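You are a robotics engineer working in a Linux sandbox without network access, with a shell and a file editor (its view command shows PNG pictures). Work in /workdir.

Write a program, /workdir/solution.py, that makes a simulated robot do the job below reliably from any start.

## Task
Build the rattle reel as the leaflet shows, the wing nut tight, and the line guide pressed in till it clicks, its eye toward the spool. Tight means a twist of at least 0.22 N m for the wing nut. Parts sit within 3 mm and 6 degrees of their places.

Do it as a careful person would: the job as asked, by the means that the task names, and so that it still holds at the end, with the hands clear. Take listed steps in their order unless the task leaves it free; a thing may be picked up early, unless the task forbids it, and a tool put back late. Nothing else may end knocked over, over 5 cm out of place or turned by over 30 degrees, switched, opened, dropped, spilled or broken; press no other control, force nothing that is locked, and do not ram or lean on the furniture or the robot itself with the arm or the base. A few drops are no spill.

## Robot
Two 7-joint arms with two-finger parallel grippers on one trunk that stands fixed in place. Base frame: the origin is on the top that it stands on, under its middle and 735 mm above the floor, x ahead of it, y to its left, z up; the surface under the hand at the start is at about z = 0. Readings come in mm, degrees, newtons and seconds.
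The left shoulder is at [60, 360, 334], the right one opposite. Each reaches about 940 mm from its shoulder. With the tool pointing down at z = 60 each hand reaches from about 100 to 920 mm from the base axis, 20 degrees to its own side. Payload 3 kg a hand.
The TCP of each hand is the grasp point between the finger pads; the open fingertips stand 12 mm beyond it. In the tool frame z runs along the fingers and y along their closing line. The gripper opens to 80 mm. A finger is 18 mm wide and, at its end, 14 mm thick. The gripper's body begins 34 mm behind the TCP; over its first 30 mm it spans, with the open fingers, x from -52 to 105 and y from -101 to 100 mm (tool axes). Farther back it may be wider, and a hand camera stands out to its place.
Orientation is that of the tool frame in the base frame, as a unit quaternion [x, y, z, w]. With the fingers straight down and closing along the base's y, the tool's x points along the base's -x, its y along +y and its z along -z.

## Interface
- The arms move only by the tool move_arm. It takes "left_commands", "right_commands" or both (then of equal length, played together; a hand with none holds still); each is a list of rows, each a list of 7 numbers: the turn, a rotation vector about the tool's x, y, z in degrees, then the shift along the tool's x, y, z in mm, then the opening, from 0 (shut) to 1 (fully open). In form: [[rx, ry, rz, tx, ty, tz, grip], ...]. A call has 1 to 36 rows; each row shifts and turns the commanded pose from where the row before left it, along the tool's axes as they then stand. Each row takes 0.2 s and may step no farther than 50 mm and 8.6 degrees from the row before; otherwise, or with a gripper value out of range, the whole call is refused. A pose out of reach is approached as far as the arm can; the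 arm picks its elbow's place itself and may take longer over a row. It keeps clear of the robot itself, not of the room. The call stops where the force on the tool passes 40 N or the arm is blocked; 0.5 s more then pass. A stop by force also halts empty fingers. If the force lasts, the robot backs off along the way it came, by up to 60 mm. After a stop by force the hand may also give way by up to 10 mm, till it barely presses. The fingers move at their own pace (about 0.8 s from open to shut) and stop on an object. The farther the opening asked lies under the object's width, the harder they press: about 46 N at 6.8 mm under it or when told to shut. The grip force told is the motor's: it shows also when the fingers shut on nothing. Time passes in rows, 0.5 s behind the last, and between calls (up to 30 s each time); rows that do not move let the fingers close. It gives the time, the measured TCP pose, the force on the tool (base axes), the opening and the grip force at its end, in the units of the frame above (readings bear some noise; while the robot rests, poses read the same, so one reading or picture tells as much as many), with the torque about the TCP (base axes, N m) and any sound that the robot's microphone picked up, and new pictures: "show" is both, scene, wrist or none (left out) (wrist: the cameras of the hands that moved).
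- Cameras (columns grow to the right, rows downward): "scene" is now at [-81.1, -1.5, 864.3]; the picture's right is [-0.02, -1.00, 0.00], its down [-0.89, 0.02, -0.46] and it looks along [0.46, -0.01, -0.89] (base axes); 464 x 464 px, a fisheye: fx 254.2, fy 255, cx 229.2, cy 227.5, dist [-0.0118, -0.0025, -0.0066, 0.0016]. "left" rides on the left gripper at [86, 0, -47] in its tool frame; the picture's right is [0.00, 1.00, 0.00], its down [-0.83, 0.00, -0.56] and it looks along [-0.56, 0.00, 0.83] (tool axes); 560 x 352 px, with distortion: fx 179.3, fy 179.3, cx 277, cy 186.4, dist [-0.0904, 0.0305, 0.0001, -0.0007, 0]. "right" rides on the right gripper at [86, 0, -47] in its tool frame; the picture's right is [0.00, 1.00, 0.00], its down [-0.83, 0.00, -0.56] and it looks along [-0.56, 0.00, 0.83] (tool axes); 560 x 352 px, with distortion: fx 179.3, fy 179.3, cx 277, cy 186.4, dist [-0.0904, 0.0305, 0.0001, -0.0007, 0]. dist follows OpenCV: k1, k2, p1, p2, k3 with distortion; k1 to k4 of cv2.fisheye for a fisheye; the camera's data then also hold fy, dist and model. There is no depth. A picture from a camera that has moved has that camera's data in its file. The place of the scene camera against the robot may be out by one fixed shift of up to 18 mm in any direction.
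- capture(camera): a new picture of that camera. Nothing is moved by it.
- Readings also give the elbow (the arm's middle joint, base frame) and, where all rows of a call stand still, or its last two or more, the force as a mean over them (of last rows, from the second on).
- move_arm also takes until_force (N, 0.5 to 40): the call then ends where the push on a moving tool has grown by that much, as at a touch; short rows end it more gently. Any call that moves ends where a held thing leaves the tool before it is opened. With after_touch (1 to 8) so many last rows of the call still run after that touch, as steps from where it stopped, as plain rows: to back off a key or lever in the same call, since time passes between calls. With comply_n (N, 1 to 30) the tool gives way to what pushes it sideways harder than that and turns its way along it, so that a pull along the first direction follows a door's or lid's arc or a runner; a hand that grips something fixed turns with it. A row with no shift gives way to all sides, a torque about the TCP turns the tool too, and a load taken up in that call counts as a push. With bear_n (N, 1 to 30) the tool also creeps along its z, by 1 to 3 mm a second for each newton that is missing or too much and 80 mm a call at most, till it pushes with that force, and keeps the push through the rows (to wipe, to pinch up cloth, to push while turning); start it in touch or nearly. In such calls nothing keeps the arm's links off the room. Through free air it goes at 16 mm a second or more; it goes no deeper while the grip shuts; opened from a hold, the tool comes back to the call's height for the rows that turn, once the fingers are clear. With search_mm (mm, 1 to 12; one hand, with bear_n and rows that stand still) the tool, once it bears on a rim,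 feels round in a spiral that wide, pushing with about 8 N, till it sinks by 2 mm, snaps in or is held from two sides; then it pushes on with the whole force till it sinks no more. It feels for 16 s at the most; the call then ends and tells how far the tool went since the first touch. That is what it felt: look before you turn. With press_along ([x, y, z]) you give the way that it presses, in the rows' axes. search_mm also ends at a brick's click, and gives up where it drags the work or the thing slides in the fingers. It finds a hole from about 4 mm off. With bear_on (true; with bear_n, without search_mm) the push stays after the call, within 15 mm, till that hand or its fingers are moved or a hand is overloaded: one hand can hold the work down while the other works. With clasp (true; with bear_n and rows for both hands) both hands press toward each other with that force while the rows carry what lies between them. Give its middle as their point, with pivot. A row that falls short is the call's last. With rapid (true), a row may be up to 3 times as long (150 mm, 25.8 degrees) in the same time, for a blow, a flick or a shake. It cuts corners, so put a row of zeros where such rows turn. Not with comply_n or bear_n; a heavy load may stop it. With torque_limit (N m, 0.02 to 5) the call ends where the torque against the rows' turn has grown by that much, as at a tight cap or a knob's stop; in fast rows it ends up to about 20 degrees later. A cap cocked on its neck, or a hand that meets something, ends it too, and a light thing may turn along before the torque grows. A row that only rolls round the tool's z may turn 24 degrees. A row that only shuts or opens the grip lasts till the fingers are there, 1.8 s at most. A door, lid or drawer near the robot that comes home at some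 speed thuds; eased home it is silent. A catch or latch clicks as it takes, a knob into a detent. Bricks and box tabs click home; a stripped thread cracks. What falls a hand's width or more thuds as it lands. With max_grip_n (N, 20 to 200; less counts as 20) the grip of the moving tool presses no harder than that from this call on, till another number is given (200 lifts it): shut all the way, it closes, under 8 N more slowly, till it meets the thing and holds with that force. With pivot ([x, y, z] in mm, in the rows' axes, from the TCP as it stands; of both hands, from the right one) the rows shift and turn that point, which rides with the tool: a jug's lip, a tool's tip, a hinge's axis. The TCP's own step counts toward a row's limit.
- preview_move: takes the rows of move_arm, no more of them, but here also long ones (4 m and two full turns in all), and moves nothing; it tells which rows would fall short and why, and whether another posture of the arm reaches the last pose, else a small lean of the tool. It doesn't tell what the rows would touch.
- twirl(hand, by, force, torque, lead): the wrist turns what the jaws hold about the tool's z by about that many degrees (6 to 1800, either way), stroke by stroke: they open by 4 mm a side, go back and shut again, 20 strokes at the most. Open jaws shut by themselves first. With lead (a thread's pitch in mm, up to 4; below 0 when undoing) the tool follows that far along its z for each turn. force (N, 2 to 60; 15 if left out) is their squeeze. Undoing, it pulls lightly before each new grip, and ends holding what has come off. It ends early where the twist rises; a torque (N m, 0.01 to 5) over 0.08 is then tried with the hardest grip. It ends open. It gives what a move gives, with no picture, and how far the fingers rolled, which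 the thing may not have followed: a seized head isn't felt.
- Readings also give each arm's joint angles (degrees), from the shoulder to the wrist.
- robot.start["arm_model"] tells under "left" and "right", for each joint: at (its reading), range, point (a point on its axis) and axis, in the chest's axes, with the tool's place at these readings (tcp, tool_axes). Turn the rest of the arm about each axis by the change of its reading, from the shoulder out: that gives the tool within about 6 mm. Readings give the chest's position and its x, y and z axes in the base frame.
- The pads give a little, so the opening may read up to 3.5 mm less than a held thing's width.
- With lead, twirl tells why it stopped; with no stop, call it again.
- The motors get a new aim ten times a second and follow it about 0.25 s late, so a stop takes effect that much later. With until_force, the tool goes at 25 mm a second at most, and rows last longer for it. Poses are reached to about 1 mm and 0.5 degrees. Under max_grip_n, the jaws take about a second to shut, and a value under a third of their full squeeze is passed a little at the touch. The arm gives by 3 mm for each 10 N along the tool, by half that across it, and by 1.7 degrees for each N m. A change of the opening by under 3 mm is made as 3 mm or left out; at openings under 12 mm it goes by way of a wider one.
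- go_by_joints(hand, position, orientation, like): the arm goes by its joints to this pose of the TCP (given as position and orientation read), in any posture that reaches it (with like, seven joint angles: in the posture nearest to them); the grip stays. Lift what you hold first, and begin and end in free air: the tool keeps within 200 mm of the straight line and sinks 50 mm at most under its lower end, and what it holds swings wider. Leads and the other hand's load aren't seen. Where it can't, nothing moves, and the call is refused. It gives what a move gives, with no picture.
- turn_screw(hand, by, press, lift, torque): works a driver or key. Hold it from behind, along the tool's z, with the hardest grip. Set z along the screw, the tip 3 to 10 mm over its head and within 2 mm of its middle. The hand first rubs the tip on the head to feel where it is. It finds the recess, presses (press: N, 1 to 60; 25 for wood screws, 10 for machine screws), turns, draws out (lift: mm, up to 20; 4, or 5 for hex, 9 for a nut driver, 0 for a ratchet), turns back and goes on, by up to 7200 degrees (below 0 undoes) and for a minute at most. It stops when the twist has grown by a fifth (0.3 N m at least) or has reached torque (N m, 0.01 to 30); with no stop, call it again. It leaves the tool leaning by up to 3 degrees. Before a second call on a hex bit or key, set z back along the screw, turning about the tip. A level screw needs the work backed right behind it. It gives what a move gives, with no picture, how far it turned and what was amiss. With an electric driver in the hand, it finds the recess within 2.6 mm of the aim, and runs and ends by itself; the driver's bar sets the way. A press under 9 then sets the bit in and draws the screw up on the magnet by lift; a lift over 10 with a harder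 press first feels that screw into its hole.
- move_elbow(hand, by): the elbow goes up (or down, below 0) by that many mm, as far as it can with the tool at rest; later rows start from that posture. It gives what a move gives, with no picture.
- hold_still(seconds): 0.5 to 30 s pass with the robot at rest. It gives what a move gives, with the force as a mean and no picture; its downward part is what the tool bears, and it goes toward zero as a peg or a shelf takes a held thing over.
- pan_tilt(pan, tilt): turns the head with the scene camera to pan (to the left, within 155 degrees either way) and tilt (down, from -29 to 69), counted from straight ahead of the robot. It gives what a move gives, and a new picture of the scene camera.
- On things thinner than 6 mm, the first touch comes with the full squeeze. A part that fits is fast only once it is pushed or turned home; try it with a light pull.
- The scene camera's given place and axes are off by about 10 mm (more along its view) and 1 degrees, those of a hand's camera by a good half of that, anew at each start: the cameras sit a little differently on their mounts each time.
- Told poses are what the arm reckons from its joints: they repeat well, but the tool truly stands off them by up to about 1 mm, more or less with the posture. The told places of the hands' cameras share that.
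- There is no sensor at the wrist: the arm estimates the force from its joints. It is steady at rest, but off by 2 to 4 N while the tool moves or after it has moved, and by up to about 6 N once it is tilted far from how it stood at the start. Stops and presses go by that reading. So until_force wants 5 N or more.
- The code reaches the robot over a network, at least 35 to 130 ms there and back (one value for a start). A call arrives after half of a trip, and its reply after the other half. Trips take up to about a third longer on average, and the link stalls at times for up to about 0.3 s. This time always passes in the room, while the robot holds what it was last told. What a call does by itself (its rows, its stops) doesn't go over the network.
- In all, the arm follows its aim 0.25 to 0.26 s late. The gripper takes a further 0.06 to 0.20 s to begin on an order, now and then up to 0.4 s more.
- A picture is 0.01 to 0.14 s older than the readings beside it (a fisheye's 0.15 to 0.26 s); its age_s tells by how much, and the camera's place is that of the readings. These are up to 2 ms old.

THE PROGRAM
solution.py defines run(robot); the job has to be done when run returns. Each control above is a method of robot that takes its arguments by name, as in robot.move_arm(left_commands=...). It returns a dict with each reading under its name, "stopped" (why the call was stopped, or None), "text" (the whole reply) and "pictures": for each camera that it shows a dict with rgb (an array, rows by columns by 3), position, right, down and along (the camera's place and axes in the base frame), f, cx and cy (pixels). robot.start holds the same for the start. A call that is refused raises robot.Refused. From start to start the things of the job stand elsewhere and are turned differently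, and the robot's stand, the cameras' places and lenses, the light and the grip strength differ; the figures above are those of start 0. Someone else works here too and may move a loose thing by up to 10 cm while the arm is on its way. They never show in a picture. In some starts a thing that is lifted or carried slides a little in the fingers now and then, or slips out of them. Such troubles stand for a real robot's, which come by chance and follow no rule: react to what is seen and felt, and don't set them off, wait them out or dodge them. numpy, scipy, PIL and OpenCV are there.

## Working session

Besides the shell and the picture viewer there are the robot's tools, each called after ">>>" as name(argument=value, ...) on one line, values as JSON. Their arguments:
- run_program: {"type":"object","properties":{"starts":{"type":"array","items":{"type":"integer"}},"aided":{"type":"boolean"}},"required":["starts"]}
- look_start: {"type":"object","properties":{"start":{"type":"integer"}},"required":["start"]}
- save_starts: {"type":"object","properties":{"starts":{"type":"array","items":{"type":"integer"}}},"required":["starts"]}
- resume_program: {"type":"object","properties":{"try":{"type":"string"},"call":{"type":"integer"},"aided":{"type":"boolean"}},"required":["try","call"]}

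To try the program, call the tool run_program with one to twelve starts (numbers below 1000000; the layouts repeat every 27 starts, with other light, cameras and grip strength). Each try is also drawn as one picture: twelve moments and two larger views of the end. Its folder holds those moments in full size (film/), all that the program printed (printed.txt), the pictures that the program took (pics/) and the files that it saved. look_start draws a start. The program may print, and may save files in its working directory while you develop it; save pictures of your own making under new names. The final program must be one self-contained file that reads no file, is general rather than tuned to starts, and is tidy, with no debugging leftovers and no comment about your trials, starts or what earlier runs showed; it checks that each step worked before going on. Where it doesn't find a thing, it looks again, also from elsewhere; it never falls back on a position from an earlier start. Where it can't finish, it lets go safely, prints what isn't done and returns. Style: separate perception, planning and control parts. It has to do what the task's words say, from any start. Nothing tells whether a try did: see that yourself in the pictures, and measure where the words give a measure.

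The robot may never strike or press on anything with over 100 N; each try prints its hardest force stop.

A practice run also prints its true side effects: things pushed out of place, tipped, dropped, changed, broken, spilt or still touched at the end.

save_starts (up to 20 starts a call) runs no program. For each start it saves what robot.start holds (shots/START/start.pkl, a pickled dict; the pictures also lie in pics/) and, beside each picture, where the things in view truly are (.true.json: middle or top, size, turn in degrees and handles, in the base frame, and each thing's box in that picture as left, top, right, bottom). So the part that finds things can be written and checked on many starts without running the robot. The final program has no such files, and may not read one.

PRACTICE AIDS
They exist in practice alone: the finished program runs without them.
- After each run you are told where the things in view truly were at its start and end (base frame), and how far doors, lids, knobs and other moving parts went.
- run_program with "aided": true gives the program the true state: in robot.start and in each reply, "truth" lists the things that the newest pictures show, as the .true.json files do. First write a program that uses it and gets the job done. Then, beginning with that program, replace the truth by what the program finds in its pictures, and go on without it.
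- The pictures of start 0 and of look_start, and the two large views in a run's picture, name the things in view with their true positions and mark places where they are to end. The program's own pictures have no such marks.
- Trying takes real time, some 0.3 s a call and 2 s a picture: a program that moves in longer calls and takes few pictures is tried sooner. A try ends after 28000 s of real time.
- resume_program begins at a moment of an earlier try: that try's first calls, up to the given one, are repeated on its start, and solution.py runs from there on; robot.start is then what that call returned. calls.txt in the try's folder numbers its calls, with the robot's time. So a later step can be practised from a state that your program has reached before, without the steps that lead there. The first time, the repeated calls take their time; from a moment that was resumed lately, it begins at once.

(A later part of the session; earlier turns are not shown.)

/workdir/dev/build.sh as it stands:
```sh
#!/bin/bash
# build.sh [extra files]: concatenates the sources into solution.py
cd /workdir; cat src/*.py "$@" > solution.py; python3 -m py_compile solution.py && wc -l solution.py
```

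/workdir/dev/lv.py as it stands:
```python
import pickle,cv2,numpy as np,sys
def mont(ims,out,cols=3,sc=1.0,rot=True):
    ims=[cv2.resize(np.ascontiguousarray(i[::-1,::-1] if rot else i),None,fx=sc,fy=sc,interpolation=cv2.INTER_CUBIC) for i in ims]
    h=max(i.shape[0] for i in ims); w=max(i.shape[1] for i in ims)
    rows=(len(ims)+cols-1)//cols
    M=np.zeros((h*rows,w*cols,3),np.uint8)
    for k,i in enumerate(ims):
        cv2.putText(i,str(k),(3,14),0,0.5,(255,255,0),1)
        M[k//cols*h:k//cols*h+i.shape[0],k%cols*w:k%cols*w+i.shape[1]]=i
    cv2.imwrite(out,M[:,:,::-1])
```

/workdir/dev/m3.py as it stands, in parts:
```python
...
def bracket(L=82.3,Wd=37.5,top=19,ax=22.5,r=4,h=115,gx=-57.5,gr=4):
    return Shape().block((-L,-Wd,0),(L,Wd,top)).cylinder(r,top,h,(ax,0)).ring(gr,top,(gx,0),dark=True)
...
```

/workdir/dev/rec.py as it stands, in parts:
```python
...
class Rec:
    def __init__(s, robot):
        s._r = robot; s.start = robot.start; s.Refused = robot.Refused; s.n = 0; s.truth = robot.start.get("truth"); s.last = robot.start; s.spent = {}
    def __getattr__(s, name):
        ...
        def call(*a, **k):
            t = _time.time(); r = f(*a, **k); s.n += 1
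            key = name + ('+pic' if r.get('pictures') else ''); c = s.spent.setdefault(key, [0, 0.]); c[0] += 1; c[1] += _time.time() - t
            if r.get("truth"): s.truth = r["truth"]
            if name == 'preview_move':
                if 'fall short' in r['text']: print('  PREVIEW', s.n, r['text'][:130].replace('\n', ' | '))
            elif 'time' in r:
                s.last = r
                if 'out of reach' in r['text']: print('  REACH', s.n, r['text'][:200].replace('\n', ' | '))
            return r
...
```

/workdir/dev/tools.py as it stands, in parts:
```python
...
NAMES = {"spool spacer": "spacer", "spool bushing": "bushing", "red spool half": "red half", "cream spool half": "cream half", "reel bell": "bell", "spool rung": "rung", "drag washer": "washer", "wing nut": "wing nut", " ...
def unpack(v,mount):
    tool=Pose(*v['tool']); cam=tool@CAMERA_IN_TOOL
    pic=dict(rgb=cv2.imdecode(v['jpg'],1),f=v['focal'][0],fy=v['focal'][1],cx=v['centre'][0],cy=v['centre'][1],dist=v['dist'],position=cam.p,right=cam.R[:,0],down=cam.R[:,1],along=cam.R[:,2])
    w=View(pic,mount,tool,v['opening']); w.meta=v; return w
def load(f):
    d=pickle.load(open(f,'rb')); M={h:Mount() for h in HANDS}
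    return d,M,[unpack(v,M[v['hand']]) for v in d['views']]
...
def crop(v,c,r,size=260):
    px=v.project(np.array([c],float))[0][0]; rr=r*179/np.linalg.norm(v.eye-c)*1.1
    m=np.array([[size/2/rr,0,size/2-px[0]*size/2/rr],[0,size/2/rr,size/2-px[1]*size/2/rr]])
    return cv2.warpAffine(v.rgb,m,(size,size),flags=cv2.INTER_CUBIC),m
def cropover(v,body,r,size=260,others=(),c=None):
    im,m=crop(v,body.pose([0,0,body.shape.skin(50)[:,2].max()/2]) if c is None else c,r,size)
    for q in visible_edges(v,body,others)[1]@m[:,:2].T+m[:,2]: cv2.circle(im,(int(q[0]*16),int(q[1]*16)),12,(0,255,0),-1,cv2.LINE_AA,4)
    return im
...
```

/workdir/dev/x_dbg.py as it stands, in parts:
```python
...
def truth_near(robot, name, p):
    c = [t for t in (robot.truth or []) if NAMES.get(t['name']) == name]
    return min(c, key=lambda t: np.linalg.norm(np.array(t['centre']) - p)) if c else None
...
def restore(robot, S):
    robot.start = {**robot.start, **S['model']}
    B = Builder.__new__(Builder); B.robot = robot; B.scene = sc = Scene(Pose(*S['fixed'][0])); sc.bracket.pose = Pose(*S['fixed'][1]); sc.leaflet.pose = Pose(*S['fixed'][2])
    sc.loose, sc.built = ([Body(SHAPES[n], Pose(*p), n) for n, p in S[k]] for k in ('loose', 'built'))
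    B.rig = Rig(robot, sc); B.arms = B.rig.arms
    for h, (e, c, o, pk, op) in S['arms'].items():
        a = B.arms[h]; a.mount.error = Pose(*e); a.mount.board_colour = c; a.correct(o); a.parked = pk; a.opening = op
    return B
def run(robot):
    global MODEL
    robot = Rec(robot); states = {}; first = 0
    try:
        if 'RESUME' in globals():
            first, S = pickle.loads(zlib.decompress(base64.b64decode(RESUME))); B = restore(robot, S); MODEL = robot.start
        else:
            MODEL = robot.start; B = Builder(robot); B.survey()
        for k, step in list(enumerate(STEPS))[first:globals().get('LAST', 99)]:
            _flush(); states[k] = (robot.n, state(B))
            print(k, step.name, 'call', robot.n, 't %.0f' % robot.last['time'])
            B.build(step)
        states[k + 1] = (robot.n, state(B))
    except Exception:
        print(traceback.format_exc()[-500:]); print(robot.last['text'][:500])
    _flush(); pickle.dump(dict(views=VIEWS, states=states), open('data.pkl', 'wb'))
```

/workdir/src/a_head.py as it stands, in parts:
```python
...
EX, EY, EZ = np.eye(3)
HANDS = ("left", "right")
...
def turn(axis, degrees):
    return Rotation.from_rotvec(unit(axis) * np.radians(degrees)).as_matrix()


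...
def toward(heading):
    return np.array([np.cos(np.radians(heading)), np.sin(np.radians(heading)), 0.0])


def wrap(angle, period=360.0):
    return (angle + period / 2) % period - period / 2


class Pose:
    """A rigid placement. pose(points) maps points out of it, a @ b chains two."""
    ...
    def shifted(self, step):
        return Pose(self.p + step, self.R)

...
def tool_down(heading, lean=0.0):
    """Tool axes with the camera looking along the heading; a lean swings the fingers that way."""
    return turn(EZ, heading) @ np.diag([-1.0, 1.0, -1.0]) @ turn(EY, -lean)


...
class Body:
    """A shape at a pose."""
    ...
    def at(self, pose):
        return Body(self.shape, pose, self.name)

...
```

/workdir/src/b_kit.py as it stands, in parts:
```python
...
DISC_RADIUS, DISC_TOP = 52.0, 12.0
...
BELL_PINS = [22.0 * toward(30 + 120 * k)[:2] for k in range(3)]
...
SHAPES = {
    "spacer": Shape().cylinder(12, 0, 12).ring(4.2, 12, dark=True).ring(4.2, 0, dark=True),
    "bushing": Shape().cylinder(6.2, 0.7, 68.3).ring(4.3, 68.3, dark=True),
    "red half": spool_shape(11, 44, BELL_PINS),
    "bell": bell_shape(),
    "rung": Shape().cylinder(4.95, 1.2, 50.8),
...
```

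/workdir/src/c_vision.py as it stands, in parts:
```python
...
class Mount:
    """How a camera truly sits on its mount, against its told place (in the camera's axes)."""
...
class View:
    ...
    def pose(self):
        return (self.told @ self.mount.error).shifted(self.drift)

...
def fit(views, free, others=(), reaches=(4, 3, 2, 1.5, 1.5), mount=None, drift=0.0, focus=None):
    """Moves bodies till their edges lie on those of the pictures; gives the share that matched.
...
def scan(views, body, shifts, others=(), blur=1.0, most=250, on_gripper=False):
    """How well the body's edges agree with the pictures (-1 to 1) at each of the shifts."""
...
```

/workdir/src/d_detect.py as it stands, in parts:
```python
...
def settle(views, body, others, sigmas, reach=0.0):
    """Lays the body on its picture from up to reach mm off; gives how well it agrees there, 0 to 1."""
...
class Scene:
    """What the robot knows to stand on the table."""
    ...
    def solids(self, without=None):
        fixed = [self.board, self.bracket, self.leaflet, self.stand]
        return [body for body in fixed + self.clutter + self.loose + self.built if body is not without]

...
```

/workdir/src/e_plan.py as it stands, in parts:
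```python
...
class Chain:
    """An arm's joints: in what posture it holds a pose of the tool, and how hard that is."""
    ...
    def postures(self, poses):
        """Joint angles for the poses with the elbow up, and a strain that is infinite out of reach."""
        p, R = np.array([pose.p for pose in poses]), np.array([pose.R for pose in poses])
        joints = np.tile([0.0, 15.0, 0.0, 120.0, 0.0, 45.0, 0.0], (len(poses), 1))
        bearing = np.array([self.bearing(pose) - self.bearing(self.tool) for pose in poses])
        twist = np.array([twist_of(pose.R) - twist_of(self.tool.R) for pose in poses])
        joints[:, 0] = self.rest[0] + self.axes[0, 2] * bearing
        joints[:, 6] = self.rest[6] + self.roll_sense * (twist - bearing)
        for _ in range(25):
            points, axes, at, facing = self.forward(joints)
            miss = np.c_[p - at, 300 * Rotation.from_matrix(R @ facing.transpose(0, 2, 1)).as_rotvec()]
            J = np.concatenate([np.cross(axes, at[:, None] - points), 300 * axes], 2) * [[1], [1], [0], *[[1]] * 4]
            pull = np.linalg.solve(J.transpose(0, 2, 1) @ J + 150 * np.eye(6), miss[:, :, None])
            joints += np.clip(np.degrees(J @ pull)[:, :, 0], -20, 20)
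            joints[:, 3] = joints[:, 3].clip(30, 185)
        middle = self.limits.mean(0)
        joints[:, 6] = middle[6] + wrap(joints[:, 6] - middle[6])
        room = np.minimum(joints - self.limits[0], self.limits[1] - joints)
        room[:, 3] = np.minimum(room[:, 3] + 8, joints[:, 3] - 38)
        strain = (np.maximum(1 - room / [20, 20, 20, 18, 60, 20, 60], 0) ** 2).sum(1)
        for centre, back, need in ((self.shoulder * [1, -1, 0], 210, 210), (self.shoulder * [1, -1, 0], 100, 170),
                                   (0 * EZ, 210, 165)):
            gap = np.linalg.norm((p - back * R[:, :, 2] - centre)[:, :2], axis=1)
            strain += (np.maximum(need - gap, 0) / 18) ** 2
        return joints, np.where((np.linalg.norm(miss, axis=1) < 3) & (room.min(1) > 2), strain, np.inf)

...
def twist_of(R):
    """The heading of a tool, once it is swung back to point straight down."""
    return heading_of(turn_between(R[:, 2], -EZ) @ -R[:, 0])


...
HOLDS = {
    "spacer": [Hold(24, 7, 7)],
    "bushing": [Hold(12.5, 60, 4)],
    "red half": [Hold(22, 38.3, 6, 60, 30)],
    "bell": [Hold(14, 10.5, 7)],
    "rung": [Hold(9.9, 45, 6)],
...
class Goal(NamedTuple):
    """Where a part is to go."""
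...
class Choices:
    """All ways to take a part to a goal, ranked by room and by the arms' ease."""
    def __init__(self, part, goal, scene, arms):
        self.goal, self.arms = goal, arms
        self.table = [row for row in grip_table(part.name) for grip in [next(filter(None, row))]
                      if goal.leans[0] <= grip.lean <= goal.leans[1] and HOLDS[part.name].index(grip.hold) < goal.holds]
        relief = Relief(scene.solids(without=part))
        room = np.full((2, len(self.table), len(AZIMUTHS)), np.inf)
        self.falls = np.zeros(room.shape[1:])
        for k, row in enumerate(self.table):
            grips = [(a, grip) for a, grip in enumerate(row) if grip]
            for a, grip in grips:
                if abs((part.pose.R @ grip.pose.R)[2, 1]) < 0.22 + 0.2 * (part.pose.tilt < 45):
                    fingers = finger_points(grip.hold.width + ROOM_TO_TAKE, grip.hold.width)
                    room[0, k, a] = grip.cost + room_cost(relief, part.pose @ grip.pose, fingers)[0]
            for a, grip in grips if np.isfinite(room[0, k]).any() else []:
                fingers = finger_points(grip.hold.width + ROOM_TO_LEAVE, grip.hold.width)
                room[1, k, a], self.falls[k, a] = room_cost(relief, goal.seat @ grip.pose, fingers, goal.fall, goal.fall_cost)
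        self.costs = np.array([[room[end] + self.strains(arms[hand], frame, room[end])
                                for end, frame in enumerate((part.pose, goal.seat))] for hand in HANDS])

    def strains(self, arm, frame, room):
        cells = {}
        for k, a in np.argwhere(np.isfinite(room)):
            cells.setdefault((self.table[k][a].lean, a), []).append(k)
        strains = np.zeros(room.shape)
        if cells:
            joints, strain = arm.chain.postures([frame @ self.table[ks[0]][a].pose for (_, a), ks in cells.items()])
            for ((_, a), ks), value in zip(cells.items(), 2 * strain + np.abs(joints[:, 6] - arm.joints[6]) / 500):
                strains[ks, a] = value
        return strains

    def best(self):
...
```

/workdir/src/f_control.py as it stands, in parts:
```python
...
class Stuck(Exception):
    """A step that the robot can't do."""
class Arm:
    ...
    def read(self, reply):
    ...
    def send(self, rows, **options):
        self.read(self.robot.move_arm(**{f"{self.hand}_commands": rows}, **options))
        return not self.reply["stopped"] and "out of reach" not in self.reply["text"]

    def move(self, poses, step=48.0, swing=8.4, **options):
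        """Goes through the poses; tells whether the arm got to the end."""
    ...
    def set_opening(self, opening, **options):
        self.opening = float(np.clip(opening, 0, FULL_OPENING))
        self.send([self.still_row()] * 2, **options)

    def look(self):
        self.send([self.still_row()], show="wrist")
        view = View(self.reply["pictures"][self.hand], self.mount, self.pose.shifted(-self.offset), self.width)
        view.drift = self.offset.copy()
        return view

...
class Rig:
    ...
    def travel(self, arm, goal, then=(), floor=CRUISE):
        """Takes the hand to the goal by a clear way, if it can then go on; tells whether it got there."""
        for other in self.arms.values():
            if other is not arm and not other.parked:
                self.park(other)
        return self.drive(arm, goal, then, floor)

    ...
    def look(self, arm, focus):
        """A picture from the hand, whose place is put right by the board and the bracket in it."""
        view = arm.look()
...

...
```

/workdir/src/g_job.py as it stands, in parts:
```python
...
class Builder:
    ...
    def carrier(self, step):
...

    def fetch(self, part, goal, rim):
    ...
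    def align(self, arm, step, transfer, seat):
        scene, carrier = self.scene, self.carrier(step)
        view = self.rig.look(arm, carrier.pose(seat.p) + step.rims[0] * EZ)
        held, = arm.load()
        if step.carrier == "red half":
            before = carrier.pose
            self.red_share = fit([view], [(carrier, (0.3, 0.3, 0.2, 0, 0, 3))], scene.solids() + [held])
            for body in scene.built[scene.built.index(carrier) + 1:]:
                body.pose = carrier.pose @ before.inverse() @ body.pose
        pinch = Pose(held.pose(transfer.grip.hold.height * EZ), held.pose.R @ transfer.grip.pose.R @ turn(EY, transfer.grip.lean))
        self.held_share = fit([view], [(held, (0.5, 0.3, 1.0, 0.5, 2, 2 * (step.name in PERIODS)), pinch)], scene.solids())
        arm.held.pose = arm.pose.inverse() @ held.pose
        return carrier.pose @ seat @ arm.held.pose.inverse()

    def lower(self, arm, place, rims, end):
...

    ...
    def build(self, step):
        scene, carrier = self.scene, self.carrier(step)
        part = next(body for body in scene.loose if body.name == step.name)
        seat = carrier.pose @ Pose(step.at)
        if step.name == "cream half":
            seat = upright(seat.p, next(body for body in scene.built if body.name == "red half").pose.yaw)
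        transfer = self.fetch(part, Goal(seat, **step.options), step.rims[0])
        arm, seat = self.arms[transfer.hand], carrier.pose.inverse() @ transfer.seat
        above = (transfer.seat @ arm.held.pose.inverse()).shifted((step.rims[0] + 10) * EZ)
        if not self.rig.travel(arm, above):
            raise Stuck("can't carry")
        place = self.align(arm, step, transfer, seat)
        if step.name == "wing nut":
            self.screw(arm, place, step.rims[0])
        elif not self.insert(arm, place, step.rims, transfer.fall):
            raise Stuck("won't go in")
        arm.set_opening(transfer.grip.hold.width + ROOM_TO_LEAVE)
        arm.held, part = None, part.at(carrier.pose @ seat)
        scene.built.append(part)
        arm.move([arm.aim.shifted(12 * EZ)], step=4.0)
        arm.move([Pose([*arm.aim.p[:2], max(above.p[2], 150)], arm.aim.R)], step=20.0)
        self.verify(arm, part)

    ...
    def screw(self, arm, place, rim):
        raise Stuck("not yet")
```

```bash
cd /workdir; wc -l src/*.py; cut -c1-210 runs/012_start5/printed.txt | head -50
```

```text
  258 src/a_head.py
  162 src/b_kit.py
  245 src/c_vision.py
  218 src/d_detect.py
  300 src/e_plan.py
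  160 src/f_control.py
  164 src/g_job.py
 1507 total
  PREVIEW 14 right hand would fall short: row 5, 6, 7, 8, 9, 10, 11, 12, 13, 14, 15 (row 5: the arm would meet the robot's body; short by 44.0 
0 spacer call 28 t 47
 take left lean -10 hd 60>0 fall 53 agr 0.96 moved [ 0.6 -0.   0.1] w 22.5 off [ 0.2 -0.1 -0.1]
 held share 0.79 d [ 0.3 -0.1  0.1] [ 0.   1.7 -0. ] off [ 0.  -0.  -0.4] 
  lower True [ 0.5 -0.6 52.1] F [-0.1 -1.5  0.1]
 seen 0.88 [-0.2 -0.1  1.4] seat [ 303.9 -214.5   31.6] true ([304.0, -215.0, 37.0], [31.0, 43.0], -37.0, 0)
1 bushing call 45 t 84
 take left lean 0 hd -0>-15 fall 0 agr 0.84 moved [ 1.2 -0.2 -0. ] w 12.0 off [ 0.2  0.4 -0.2]
 held share 0.91 d [ 0.   0.  -0.6] [-0.3  0.8  0. ] off [ 0.4  0.2 -0.4] 
  lower True [ 0.4  0.  -0. ] F [ 1.1 -1.4 -0.2]
 seen 0.41 [ 0.6 -0.  -0.2] seat [ 303.9 -214.5   43.6] true ([304.0, -215.0, 78.0], [43.0, 112.0], -60.0, 0)
2 red half call 62 t 108
 take left lean -10 hd -15>-15 fall 10 agr 0.81 moved [0.  0.2 0.1] w 20.2 off [-0.2  0.6  0.2]
 held share 0.74 d [ 0.1 -0.1 -0.4] [ 1.2  0.3 -8. ] off [0.3 0.3 0.2] 
  lower True [ 0.9 -0.3 10.6] F [ 0.7 -1.6 -0.2]
 seen 0.84 [-1.   0.1 -0. ] seat [ 303.9 -214.5   43.6] true ([303.0, -215.0, 65.0], [43.0, 87.0], -47.0, 0)
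3 bell call 79 t 132
 take right lean -20 hd -61>105 fall 0 agr 0.72 moved [-0.6 -0.4 -0. ] w 14.1 off [-0.4  0.7 -0.9]
 held share 0.88 d [-0.1 -0.2  0.5] [-0.  -0.5 -0. ] off [-0.4 -0.2 -0.8] red 0.74 yaw 73.1
  lower True [-0.1 -0.2 -0.1] F [0.2 0.4 2. ]
 seen 0.00 [ 0.9  0.  -1.7] seat [ 297.7 -193.1   54.8] true ([336.0, -397.0, 9.0], [0.0, 18.0], 113.0, 0)
4 bell call 98 t 163
  PREVIEW 101 right hand would fall short: row 8, 9, 10, 11 (row 8: joint 4 at its end (1 is at the shoulder); short by 9.0 mm and 3.0 degrees; 
  PREVIEW 102 right hand would fall short: row 9, 10, 11, 12 (row 9: joint 4 at its end (1 is at the shoulder); short by 27.0 mm and 16.0 degree
  PREVIEW 103 right hand would fall short: row 9, 10, 11 (row 9: joint 4 at its end (1 is at the shoulder); short by 59.0 mm and 15.0 degrees; a
  PREVIEW 104 right hand would fall short: row 9, 10, 11 (row 9: joint 4 at its end (1 is at the shoulder); short by 67.0 mm and 13.0 degrees; a
  PREVIEW 107 right hand would fall short: row 10, 11, 12, 13 (row 10: joint 4 at its end (1 is at the shoulder); short by 24.0 mm and 5.0 degre
  PREVIEW 108 right hand would fall short: row 8, 9, 10, 11 (row 8: joint 4 at its end (1 is at the shoulder); short by 17.0 mm and 8.0 degrees;
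  PREVIEW 109 right hand would fall short: row 11, 12, 13, 14 (row 11: joint 4 at its end (1 is at the shoulder); short by 17.0 mm and 3.0 degre
  PREVIEW 110 right hand would fall short: row 12, 13, 14, 15 (row 12: joint 4 at its end (1 is at the shoulder); short by 25.0 mm and 4.0 degre
  PREVIEW 113 right hand would fall short: row 9, 10, 11 (row 9: joint 4 at its end (1 is at the shoulder); short by 42.0 mm and 12.0 degrees; a
  PREVIEW 114 right hand would fall short: row 9, 10, 11, 12 (row 9: joint 4 at its end (1 is at the shoulder); short by 14.0 mm and 8.0 degrees
  PREVIEW 115 right hand would fall short: row 9, 10, 11 (row 9: joint 4 at its end (1 is at the shoulder); short by 39.0 mm and 9.0 degrees; an
  PREVIEW 116 right hand would fall short: row 9, 10, 11 (row 9: joint 4 at its end (1 is at the shoulder); short by 46.0 mm and 8.0 degrees; an
  PREVIEW 119 right hand would fall short: row 9, 10, 11, 12 (row 9: joint 4 at its end (1 is at the shoulder); short by 6.0 mm and 1.0 degrees;
  PREVIEW 120 right hand would fall short: row 12, 13, 14, 15 (row 12: joint 4 at its end (1 is at the shoulder); short by 3.0 mm and 1.0 degree
  PREVIEW 121 right hand would fall short: row 12, 13, 14 (row 12: joint 4 at its end (1 is at the shoulder); short by 39.0 mm and 4.0 degrees; 
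  PREVIEW 122 right hand would fall short: row 12, 13, 14, 15 (row 12: joint 4 at its end (1 is at the shoulder); short by 6.0 mm and 1.0 degree
  PREVIEW 125 right hand would fall short: row 9, 10, 11, 12 (row 9: joint 4 at its end (1 is at the shoulder); short by 35.0 mm and 13.0 degree
  PREVIEW 126 right hand would fall short: row 8, 9, 10, 11, 12 (row 8: joint 4 at its end (1 is at the shoulder); short by 8.0 mm and 6.0 degre
  PREVIEW 127 right hand would fall short: row 9, 10, 11, 12 (row 9: joint 4 at its end (1 is at the shoulder); short by 25.0 mm and 8.0 degrees
  PREVIEW 128 right hand would fall short: row 9, 10, 11, 12 (row 9: joint 4 at its end (1 is at the shoulder); short by 29.0 mm and 8.0 degrees
  PREVIEW 131 right hand would fall short: row 9, 10, 11, 12 (row 9: joint 4 at its end (1 is at the shoulder); short by 25.0 mm and 3.0 degrees
  PREVIEW 132 right hand would fall short: row 8, 9, 10, 11 (row 8: joint 4 at its end (1 is at the shoulder); short by 14.0 mm and 6.0 degrees;
  PREVIEW 133 right hand would fall short: row 11, 12, 13, 14 (row 11: joint 4 at its end (1 is at the shoulder); short by 20.0 mm and 3.0 degre
  PREVIEW 134 right hand would fall short: row 12, 13, 14, 15 (row 12: joint 4 at its end (1 is at the shoulder); short by 26.0 mm and 4.0 degre
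  PREVIEW 137 right hand would fall short: row 11, 12, 13, 14, 15 (row 11: joint 4 at its end (1 is at the shoulder); short by 19.0 mm and 14.0 
  PREVIEW 138 right hand would fall short: row 11, 12, 13, 14, 15 (row 11: joint 4 at its end (1 is at the shoulder); short by 12.0 mm and 16.0 
  PREVIEW 139 right hand would fall short: row 12, 13, 14, 15 (row 12: joint 4 at its end (1 is at the shoulder); short by 40.0 mm and 21.0 degr
  PREVIEW 140 right hand would fall short: row 12, 13, 14, 15 (row 12: joint 4 at its end (1 is at the shoulder); short by 48.0 mm and 21.0 degr
```

View /workdir/runs/012_start5/film.png

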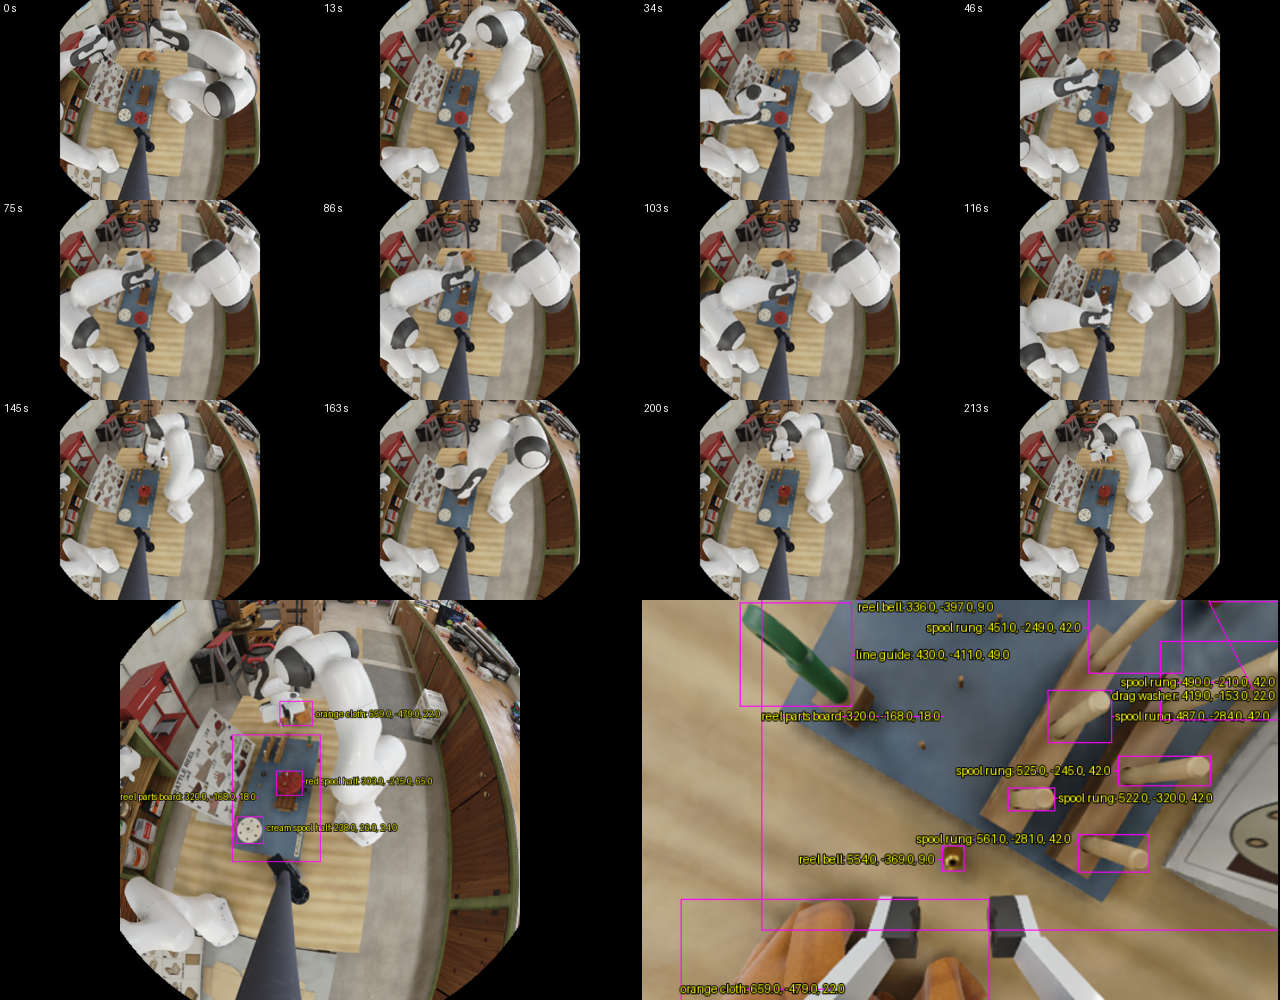

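```bash
cd /workdir/dev; cat > t_j4.py <<'E'
from tools import *
start=pickle.load(open(glob.glob('/workdir/shots/*/start.pkl')[0],'rb'))
c=Chain(start,'right'); print(c.limits)
for z in (20,70,120,200,300):
    P=[Pose(c.shoulder*[1,1,0]+r*toward(30)+z*EZ,tool_down(30,l)) for l in (-20,0,20) for r in (200,240,280,320,360)]
    J,S=c.postures(P); print(z,J[:,3].round(),'\n   ',S.round(1))
E
python3 t_j4.py; sed -n 1,200p /workdir/runs/012_start5/calls.txt | sed -n '99,104p' | cut -c1-200
```

```text
[[-164.  -99. -164.    6. -164.  -33. -209.]
 [ 164.   99.  164.  174.  164.  179.  119.]]
20 [175. 168. 162. 155. 148. 184. 179. 173. 166. 160. 184. 181. 177. 172. 167.] 
    [0.4 0.1 0.  0.  0.  inf 0.7 0.2 0.  0.  inf inf inf inf inf]
70 [178. 171. 164. 157. 149. 185. 183. 176. 169. 162. 185. 185. 183. 177. 171.] 
    [0.6 0.1 0.  0.  0.  inf inf 0.5 0.1 0.  inf inf inf 1.2 0.5]
120 [178. 171. 164. 157. 150. 185. 185. 178. 171. 164. 185. 185. 185. 181. 174.] 
    [0.6 0.2 0.  0.  0.  inf inf 0.6 0.1 0.  inf inf inf inf 0.3]
200 [175. 168. 162. 155. 148. 185. 182. 175. 169. 162. 185. 185. 185. 182. 175.] 
    [0.4 0.1 0.  0.  0.  inf inf 0.4 0.1 0.  inf inf inf inf 0.4]
300 [164. 159. 153. 147. 141. 175. 171. 166. 160. 154. 185. 184. 179. 174. 168.] 
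    [0.  0.  0.  0.  0.  0.4 0.1 0.  0.  0.  inf inf 0.7 0.3 0.1]
99 164.1 s preview_move
100 169.0 s move_arm
101 169.0 s preview_move
102 169.1 s preview_move
103 169.2 s preview_move
104 169.2 s preview_move
```

```bash
cd /workdir; python3 - <<'E'
p='src/e_plan.py'; s=open(p).read()
s=s.replace("room[:, 3] = np.minimum(room[:, 3] + 8, joints[:, 3] - 38)","room[:, 3] = np.minimum(room[:, 3] + 8, joints[:, 3] - 38)\n        folded = np.maximum(joints[:, 3] - self.limits[1, 3] + 8, 0) / 8")
s=s.replace("** 2).sum(1)\n        for centre","** 2).sum(1) + folded ** 2\n        for centre")
s=s.replace("""            joints, strain = arm.chain.postures([frame @ self.table[ks[0]][a].pose for (_, a), ks in cells.items()])
""","""            poses = [frame @ self.table[ks[0]][a].pose for (_, a), ks in cells.items()]
            joints, strain = arm.chain.postures(poses)
            strain = np.maximum(strain, arm.chain.postures([pose.shifted(90 * EZ) for pose in poses])[1])
""")
s=s.replace("self.goal, self.arms = goal, arms","self.part, self.goal, self.arms = part, goal, arms")
open(p,'w').write(s)
p='src/g_job.py'; s=open(p).read()
s=s.replace("""        part = next(body for body in scene.loose if body.name == step.name)
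        seat = carrier.pose @ Pose(step.at)
""","""        seat = carrier.pose @ Pose(step.at)
        if step.name == "bell":
            free = [carrier.pose @ Pose([*at, DISC_TOP]) for at in BELL_PINS]
            free = [s for s in free if all(np.linalg.norm(s.p - b.pose.p) > 8 for b in scene.built)]
            seat = min(free, key=lambda s: np.linalg.norm(s.p - self.arms["right"].chain.shoulder))
""")
s=s.replace("""        transfer = self.fetch(part, Goal(seat, **step.options), step.rims[0])
""","""        goal = Goal(seat, **step.options)
        options = [Choices(body, goal, scene, self.arms) for body in scene.loose if body.name == step.name and (step.name == "bell" or body is next(b for b in scene.loose if b.name == step.name))]
        part = min(options, key=lambda c: c.cost if c.best() else 99).part
        transfer = self.fetch(part, goal, step.rims[0])
""")
s=s.replace("""        self.held_share = fit(""","""        if "half" in step.name:
            turns = [held.at(held.pose @ Pose(R=turn(EZ, yaw))) for yaw in range(-20, 21, 2)]
            held = max(turns, key=lambda body: scan([view], body, np.zeros((1, 3)), scene.solids(), most=600)[0])
        self.held_share = fit(""")
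s=s.replace("""        raise Stuck("not yet")
""","""        self.lower(arm, place, (rim,), rim - 6)
        for stroke in range(24):
            room = 100 - arm.joints[6] if arm.chain.roll_sense < 0 else arm.joints[6] + 190
            by = min(180, room)
            arm.send([[0, 0, by / 12, 0, 0, 0, 0]] * 12, bear_n=6, torque_limit=0.3)
            print("  stroke", stroke, round(by), arm.pose.p - place.p, arm.force, arm.torque[2].round(2), arm.joints[6], arm.width, arm.reply["stopped"])
            if arm.reply["stopped"]:
                break
            arm.aim = Pose([*place.p[:2], arm.pose.p[2]], tool_down(twist_of(arm.pose.R)))
            arm.move([arm.aim.shifted(EZ)])
            arm.set_opening(50)
            arm.move([arm.aim @ Pose(R=turn(EZ, -k)) for k in (90, 180)], swing=23)
            arm.set_opening(0)
        arm.aim = arm.pose
""")
open(p,'w').write(s)
p='dev/rec.py'; s=open(p).read()
s=s.replace("s.spent = {}","s.spent = {}; s.previews = []; s.short = 0")
s=s.replace("""                if 'fall short' in r['text']: print('  PREVIEW', s.n, r['text'][:130].replace('\\n', ' | '))""","""                h = list(k)[0][:-9]; s.previews.append((h, s.last[h + '_position'], s.last[h + '_orientation'], s.last[h + '_joint angles'], list(k.values())[0], r['text'])); s.short += 'fall short' in r['text']""")
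open(p,'w').write(s)
p='dev/x_dbg.py'; s=open(p).read()
s=s.replace("states=states)","states=states, previews=robot.previews)").replace("'t %.0f' % robot.last['time'])","'t %.0f' % robot.last['time'], 'short', robot.short)")
s=s.replace("if NAMES.get(t['name']) == name]","if NAMES.get(t['name']) == name and np.linalg.norm(np.array(t['centre']) - p) < 25]")
open(p,'w').write(s)
E
dev/build.sh dev/rec.py dev/x_dbg.py; cd dev; python3 -c "
from tools import *
start=pickle.load(open(glob.glob('/workdir/shots/*/start.pkl')[0],'rb'))
for h in HANDS: c=Chain(start,h); print(c.roll_sense,c.axes[6],c.limits[:,6])"
```

```text
1620 solution.py
1.0 [0. 0. 1.] [-209.  119.]
-1.0 [-0.  0. -1.] [-209.  119.]
```

>>> run_program(starts=[5], aided=true)

```text
start 5: the program ran to its end; ended at 136 s after 79 calls; force stops 0; side effects: none; picture: runs/013_start5/film.png
truly, at the start (base frame, mm): spool spacer middle [320.0, -19.0, 18.0], turned 29.0 degrees; spool bushing middle [377.0, -111.0, 47.0], turned -45.0 degrees; red spool half middle [144.0, -69.0, 34.0], turned -45.0 degrees; cream spool half middle [238.0, 26.0, 24.0], turned -45.0 degrees; reel bell middle [336.0, -397.0, 9.0], turned 113.0 degrees; reel bell middle [554.0, -369.0, 9.0], turned -18.0 degrees; reel bell middle [467.0, -452.0, 9.0], turned 113.0 degrees; spool rung middle [451.0, -249.0, 42.0], turned -45.0 degrees; spool rung middle [487.0, -284.0, 42.0], turned -45.0 degrees; spool rung middle [522.0, -320.0, 42.0], turned -45.0 degrees; spool rung middle [490.0, -210.0, 42.0], turned -45.0 degrees; spool rung middle [525.0, -245.0, 42.0], turned -45.0 degrees; spool rung middle [561.0, -281.0, 42.0], turned -45.0 degrees; drag washer middle [419.0, -153.0, 22.0], turned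 -45.0 degrees; wing nut middle [245.0, -256.0, 22.0], turned -33.0 degrees; line guide middle [430.0, -411.0, 49.0], turned -45.0 degrees
truly, at the end (base frame, mm): spool bushing middle [303.0, -215.0, 78.0], turned -37.0 degrees; red spool half middle [303.0, -215.0, 65.0], turned -50.0 degrees; cream spool half middle [238.0, 25.0, 24.0], turned -45.0 degrees; reel bell middle [336.0, -397.0, 9.0], turned 113.0 degrees; reel bell middle [554.0, -369.0, 9.0], turned -18.0 degrees; spool rung middle [451.0, -249.0, 42.0], turned -45.0 degrees; spool rung middle [487.0, -284.0, 42.0], turned -45.0 degrees; spool rung middle [522.0, -320.0, 42.0], turned -45.0 degrees; spool rung middle [525.0, -245.0, 42.0], turned -45.0 degrees; spool rung middle [561.0, -281.0, 42.0], turned -45.0 degrees; drag washer middle [419.0, -153.0, 22.0], turned -45.0 degrees; wing nut middle [245.0, -256.0, 22.0], turned -33.0 degrees; line guide middle [430.0, -411.0, 49.0], turned -45.0 degrees; reel bracket middle [287.0, -199.0, 70.0], turned -45.0 degrees; reel parts board middle [320.0, -168.0, 18.0], turned -45.0 degrees; reel leaflet middle [520.0, 9.0, 133.0], turned -43.0 degrees
0 spacer call 28 t 47 short 1
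 take left lean -10 hd -105>0 fall 50 agr 0.94 moved [ 0.3 -0.1  0.1] w 22.9 off [0.6 0.8 0. ]
 held share 0.76 d [-0.2 -0.  -0.1] [-0.1 -2.  -0. ] off [ 0.   0.3 -0.5] 
  lower True [-0.9 -0.3 50.1] F [-1.4 -1.7  0.6]
 seen 0.87 [-0.5  0.1  0.4] seat [ 303.9 -214.5   31.7] true ([303.0, -215.0, 37.0], [31.0, 43.0], 135.0, 0)
1 bushing call 45 t 87 short 1
 take left lean 0 hd -15>-15 fall 0 agr 0.84 moved [ 1.7 -0.3  0.1] w 11.1 off [ 1.1  0.3 -0.1]
 held share 0.94 d [-0.1  0.  -1.1] [ 0.1  0.6 -0. ] off [ 1.1  0.3 -0.1] 
  lower True [ 0.8 -0.1  0.7] F [ 0.9 -1.   2.5]
 seen 0.39 [ 0.6 -0.4  0.4] seat [ 303.9 -214.5   43.7] true ([304.0, -215.0, 78.0], [43.0, 112.0], -36.0, 0)
2 red half call 62 t 112 short 1
 take left lean -10 hd -15>-15 fall 10 agr 0.78 moved [0.1 0.1 0.1] w 20.2 off [-0.2  0.5  0.2]
 held share 0.70 d [-0.4 -0.1 -0.6] [ 1.3  0.6 -7.8] off [0.2 0.2 0.2] 
  lower True [-0.3  0.8 11.1] F [ 0.7 -0.6 -0.2]
 seen 0.83 [-1.2  0.1 -0.2] seat [ 303.9 -214.5   43.7] true ([303.0, -215.0, 65.0], [43.0, 87.0], -50.0, 0)
3 bell call 79 t 136 short 1
Traceback (most recent call last):
  File "solution.py", line 1616, in run
    B.build(step)
    ~~~~~~~^^^^^^
  File "solution.py", line 1496, in build
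    transfer = self.fetch(part, goal, step.rims[0])
  File "solution.py", line 1569, in g
    r = f(self, *a, **k)
  File "solution.py", line 1448, in fetch
    raise Stuck(f"no way to take the {part.name}")
<run_path>.Stuck: no way to take the bell

time: 136.1
left_position: [305.6, -215.0, 181.7]
left_orientation: [0.195, 0.977, 0.019, -0.08]
left_wrist_force: [0.2, 0.8, -1.3]
left_mean force: [0.25, 0.83, -1.22]
left_wrist_torque: [0.0, 0.01, 0.0]
left_width: 30.0
left_grasp_force: 0.0
left_joint angles: [92.6, 30.5, -30.9, 102.2, 24.3, 60.9, 27.8]
left_elbow: [93.0, 137.0, 570.1]
right_position: [-13.6, -773.1, 400.4]
right_orientation: [0.767, 0.642, 0.001, -0.001]
right_wrist_force: [-0.6, 0.4, 1.4]
right_mean force: [-0.56, 0.45, 1.3
```

```bash
cd /workdir/dev; cat >> tools.py <<'E'
def rundir(r): return glob.glob('/workdir/runs/%03d_start*'%int(r))[0]
def loadrun(r):
    d=pickle.load(open(rundir(r)+'/data.pkl','rb')); V=[]
    for v in d['views']:
        m=Mount(); m.error=Pose(*v['mount']); m.board_colour=v['board_colour']; w=unpack(v,m); w.drift=v['drift']; V.append(w)
    return d,V
class _A: pass
def loadstate(d,k):
    S=d['states'][k][1]; sc=Scene(Pose(*S['fixed'][0])); sc.bracket.pose=Pose(*S['fixed'][1]); sc.leaflet.pose=Pose(*S['fixed'][2])
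    sc.loose,sc.built=([Body(SHAPES[n],Pose(*p),n) for n,p in S[q]] for q in ('loose','built'))
    arms={}
    for h in HANDS:
        a=arms[h]=_A(); a.chain=Chain(S['model'],h); a.joints=a.chain.rest; a.parked=S['arms'][h][3]
    return sc,arms
def heldbody(v):
    n,p,R=v.meta['held']; return Body(SHAPES[n],v.tool.shifted(v.drift)@Pose(p,R),n)
E
cat > t1.py <<'E'
from tools import *
d,V=loadrun(13); sc,arms=loadstate(d,3); red=sc.built[-1]; print(red.pose.yaw)
for at in BELL_PINS:
  for b in [b for b in sc.loose if b.name=='bell']:
    C=Choices(b,Goal(red.pose@Pose([*at,12]),fall=8),sc,arms); T=C.best()
    print(red.pose([*at,12]).round(),b.pose.p.round(),C.costs.min((2,3)).ravel(),T and C.cost)
print([(i,v.meta['n'],v.meta['held'] and v.meta['held'][0]) for i,v in enumerate(V)])
h=heldbody(V[-2])
mont([cv2.resize(V[-3].rgb[:,104:456],None,fx=1.7,fy=1.7),cv2.resize(V[-2].rgb[:,104:456],None,fx=1.7,fy=1.7,interpolation=2)],'/workdir/pics/a.png',2)
E
python3 t1.py
```

```text
75.11197029140364
[ 298. -193.   56.] [ 555. -368.   -0.] [ inf 0.4  0.35 0.3 ] 2.6818919102261694
[ 298. -193.   56.] [ 468. -451.    0.] [ inf 0.4  0.07 0.3 ] 2.674715957556679
[ 298. -193.   56.] [ 336. -396.   -0.] [3.68 0.41 4.29 0.3 ] 7.777220979609423
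[ 288. -230.   56.] [ 555. -368.   -0.] [ inf 0.98 0.35  inf] None
[ 288. -230.   56.] [ 468. -451.    0.] [ inf 0.98 0.07  inf] None
[ 288. -230.   56.] [ 336. -396.   -0.] [3.68 1.01 4.29  inf] None
[ 325. -220.   56.] [ 555. -368.   -0.] [ inf 0.31 0.35 0.35] 2.457779789082133
[ 325. -220.   56.] [ 468. -451.    0.] [ inf 0.31 0.07 0.35] 2.4506038364126423
[ 325. -220.   56.] [ 336. -396.   -0.] [3.68 0.31 4.29 0.35] 7.613136176612699
[(0, 7, None), (1, 10, None), (2, 13, None), (3, 19, None), (4, 22, None), (5, 25, None), (6, 28, None), (7, 32, None), (8, 39, 'spacer'), (9, 45, None), (10, 49, None), (11, 56, 'bushing'), (12, 62, None), (13, 66, None), (14, 73, 'red half'), (15, 79, None)]
```

```bash
cd /workdir/dev; cat > t1.py <<'E'
from tools import *
d,V=loadrun(13); sc,arms=loadstate(d,2); red=[b for b in sc.loose if b.name=='red half'][0]
h=heldbody(V[14]); sc3,_=loadstate(d,3)
mont([cropover(V[13],red,70,600),cropover(V[14],h,70,600),crop(V[14],h.pose([0,0,38]),25,600)[0],cropover(V[15],sc3.built[-1],70,600)],'/workdir/pics/a.png',2)
E
python3 t1.py
```

```text
(no output)
```

View /workdir/pics/a.png

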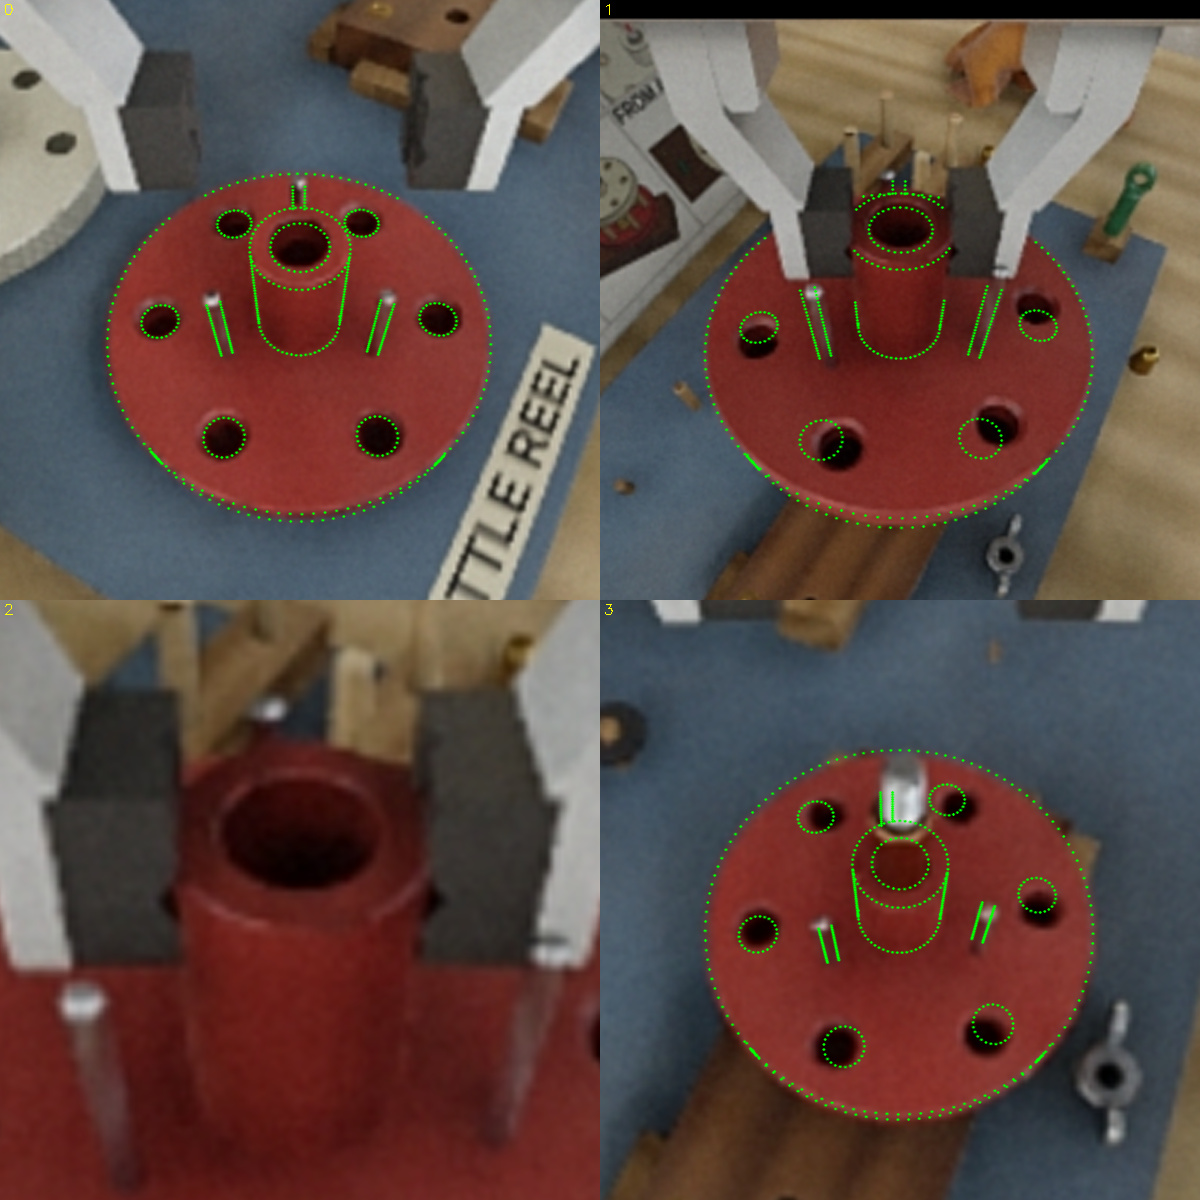

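```bash
cd /workdir; cat > dev/resume.py <<'E'
import pickle,sys,glob,zlib,base64,os
r=glob.glob('/workdir/runs/%03d_start*'%int(sys.argv[1]))[0]; k=int(sys.argv[2])
n,S=pickle.load(open(r+'/data.pkl','rb'))['states'][k]
open('/workdir/dev/_resume.py','w').write('RESUME=%r\nBASE=%d\n'%(base64.b64encode(zlib.compress(pickle.dumps((k,S)))),n))
os.system('/workdir/dev/build.sh dev/rec.py dev/x_dbg.py dev/_resume.py '+' '.join(sys.argv[3:]))
print(os.path.basename(r),'call',n)
E
python3 - <<'E'
p='/workdir/dev/x_dbg.py'; s=open(p).read()
s=s.replace("B = restore(robot, S); MODEL = robot.start\n","B = restore(robot, S); MODEL = robot.start; robot.n = BASE\n            if 'experiment' in globals(): experiment(B); first = 99; k = 98\n")
open(p,'w').write(s)
E
cat > dev/e1.py <<'E'
def experiment(B):
    arm = B.arms['left']; sc = B.scene
    for name, hold, base, offs, side in (('cream half', HOLDS['cream half'][0], 0, (0, 4, 8, 12, 16, 20, 24, 28), 0), ('red half', HOLDS['red half'][0], 30, (0, 4, -4, 8, -8), 5.5)):
        part = next(b for b in sc.loose if b.name == name); out = []
        for off in offs:
            R = tool_down(base + off, 0); pick = part.pose @ Pose(hold.height * EZ - R @ [side, 0, hold.depth], R)
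            arm.opening = 42
            B.rig.travel(arm, pick.shifted(40 * EZ), floor=50)
            settle([B.rig.look(arm, part.middle)], part, sc.solids(part), (2, 2, .2, 0, 0, 4)); y0 = part.pose.yaw
            pick = part.pose @ Pose(hold.height * EZ - R @ [side, 0, hold.depth], R)
            arm.move([pick], step=4, until_force=8); arm.set_opening(0); arm.move([pick.shifted(4 * EZ)]); part.pose = part.pose.shifted(4 * EZ); res = []
            for wait in (0.5, 6):
                B.robot.hold_still(seconds=wait); v = arm.look()
                part.pose = max([part.at(part.pose @ Pose(R=turn(EZ, yaw))) for yaw in range(-16, 17, 2)], key=lambda b: scan([v], b, np.zeros((1, 3)), sc.solids(part), most=600)[0]).pose
                fit([v], [(part, (1, 1, 1, 0, 0, 2))], sc.solids(part)); res.append(wrap(part.pose.yaw - y0))
            w = arm.width; arm.move([pick]); arm.set_opening(42); part.pose.p[2] = 12.4
            settle([arm.look()], part, sc.solids(part), (2, 2, .2, 0, 0, 4))
            print(name, off, np.array(res), 'released %.1f' % wrap(part.pose.yaw - y0), 'w', w)
E
python3 dev/resume.py 13 2 dev/e1.py
```

```text
1641 solution.py
013_start5 call 62
```

>>> resume_program(try="013_start5", call=62, aided=true)

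```text
start 5: the program ran to its end; ended at 369 s after 170 calls; force stops 0; side effects: none; picture: runs/014_start5/film.png
truly, at the start (base frame, mm): spool spacer middle [320.0, -19.0, 18.0], turned 29.0 degrees; spool bushing middle [377.0, -111.0, 47.0], turned -45.0 degrees; red spool half middle [144.0, -69.0, 34.0], turned -45.0 degrees; cream spool half middle [238.0, 26.0, 24.0], turned -45.0 degrees; reel bell middle [336.0, -397.0, 9.0], turned 113.0 degrees; reel bell middle [554.0, -369.0, 9.0], turned -18.0 degrees; reel bell middle [467.0, -452.0, 9.0], turned 113.0 degrees; spool rung middle [451.0, -249.0, 42.0], turned -45.0 degrees; spool rung middle [487.0, -284.0, 42.0], turned -45.0 degrees; spool rung middle [522.0, -320.0, 42.0], turned -45.0 degrees; spool rung middle [490.0, -210.0, 42.0], turned -45.0 degrees; spool rung middle [525.0, -245.0, 42.0], turned -45.0 degrees; spool rung middle [561.0, -281.0, 42.0], turned -45.0 degrees; drag washer middle [419.0, -153.0, 22.0], turned -45.0 degrees; wing nut middle [245.0, -256.0, 22.0], turned -33.0 degrees; line guide middle [430.0, -411.0, 49.0], turned -45.0 degrees
truly, at the end (base frame, mm): red spool half middle [144.0, -70.0, 34.0], turned -57.0 degrees; cream spool half middle [235.0, 24.0, 24.0], turned -42.0 degrees; reel bracket middle [287.0, -199.0, 70.0], turned -45.0 degrees; reel parts board middle [320.0, -168.0, 18.0], turned -45.0 degrees; pump work board middle [-1.0, -107.0, -282.0], turned -45.0 degrees; reel leaflet middle [520.0, 9.0, 133.0], turned -43.0 degrees
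cream half 0 [-8.4 -8.4] released -8.4 w 23.7
cream half 4 [-3.2 -3.2] released -3.0 w 23.5
cream half 8 [-0.1 -0.1] released 0.0 w 23.5
cream half 12 [4.9 4.9] released 5.0 w 23.7
cream half 16 [9.6 9.6] released 9.6 w 23.5
cream half 20 [0.1 0.1] released 0.3 w 25.0
cream half 24 [0. 0.] released 0.1 w 25.2
cream half 28 [-0.1 -0.1] released 0.0 w 25.2
red half 0 [-8.2 -8. ] released -8.2 w 19.9
red half 4 [-3.5 -3.5] released -3.6 w 19.9
red half -4 [-0.1 -0.3] released -0.5 w 21.0
red half 8 [ 0. -0.] released -0.1 w 19.9
red half -8 [-0.2 -0.2] released -0.3 w 21.2
```

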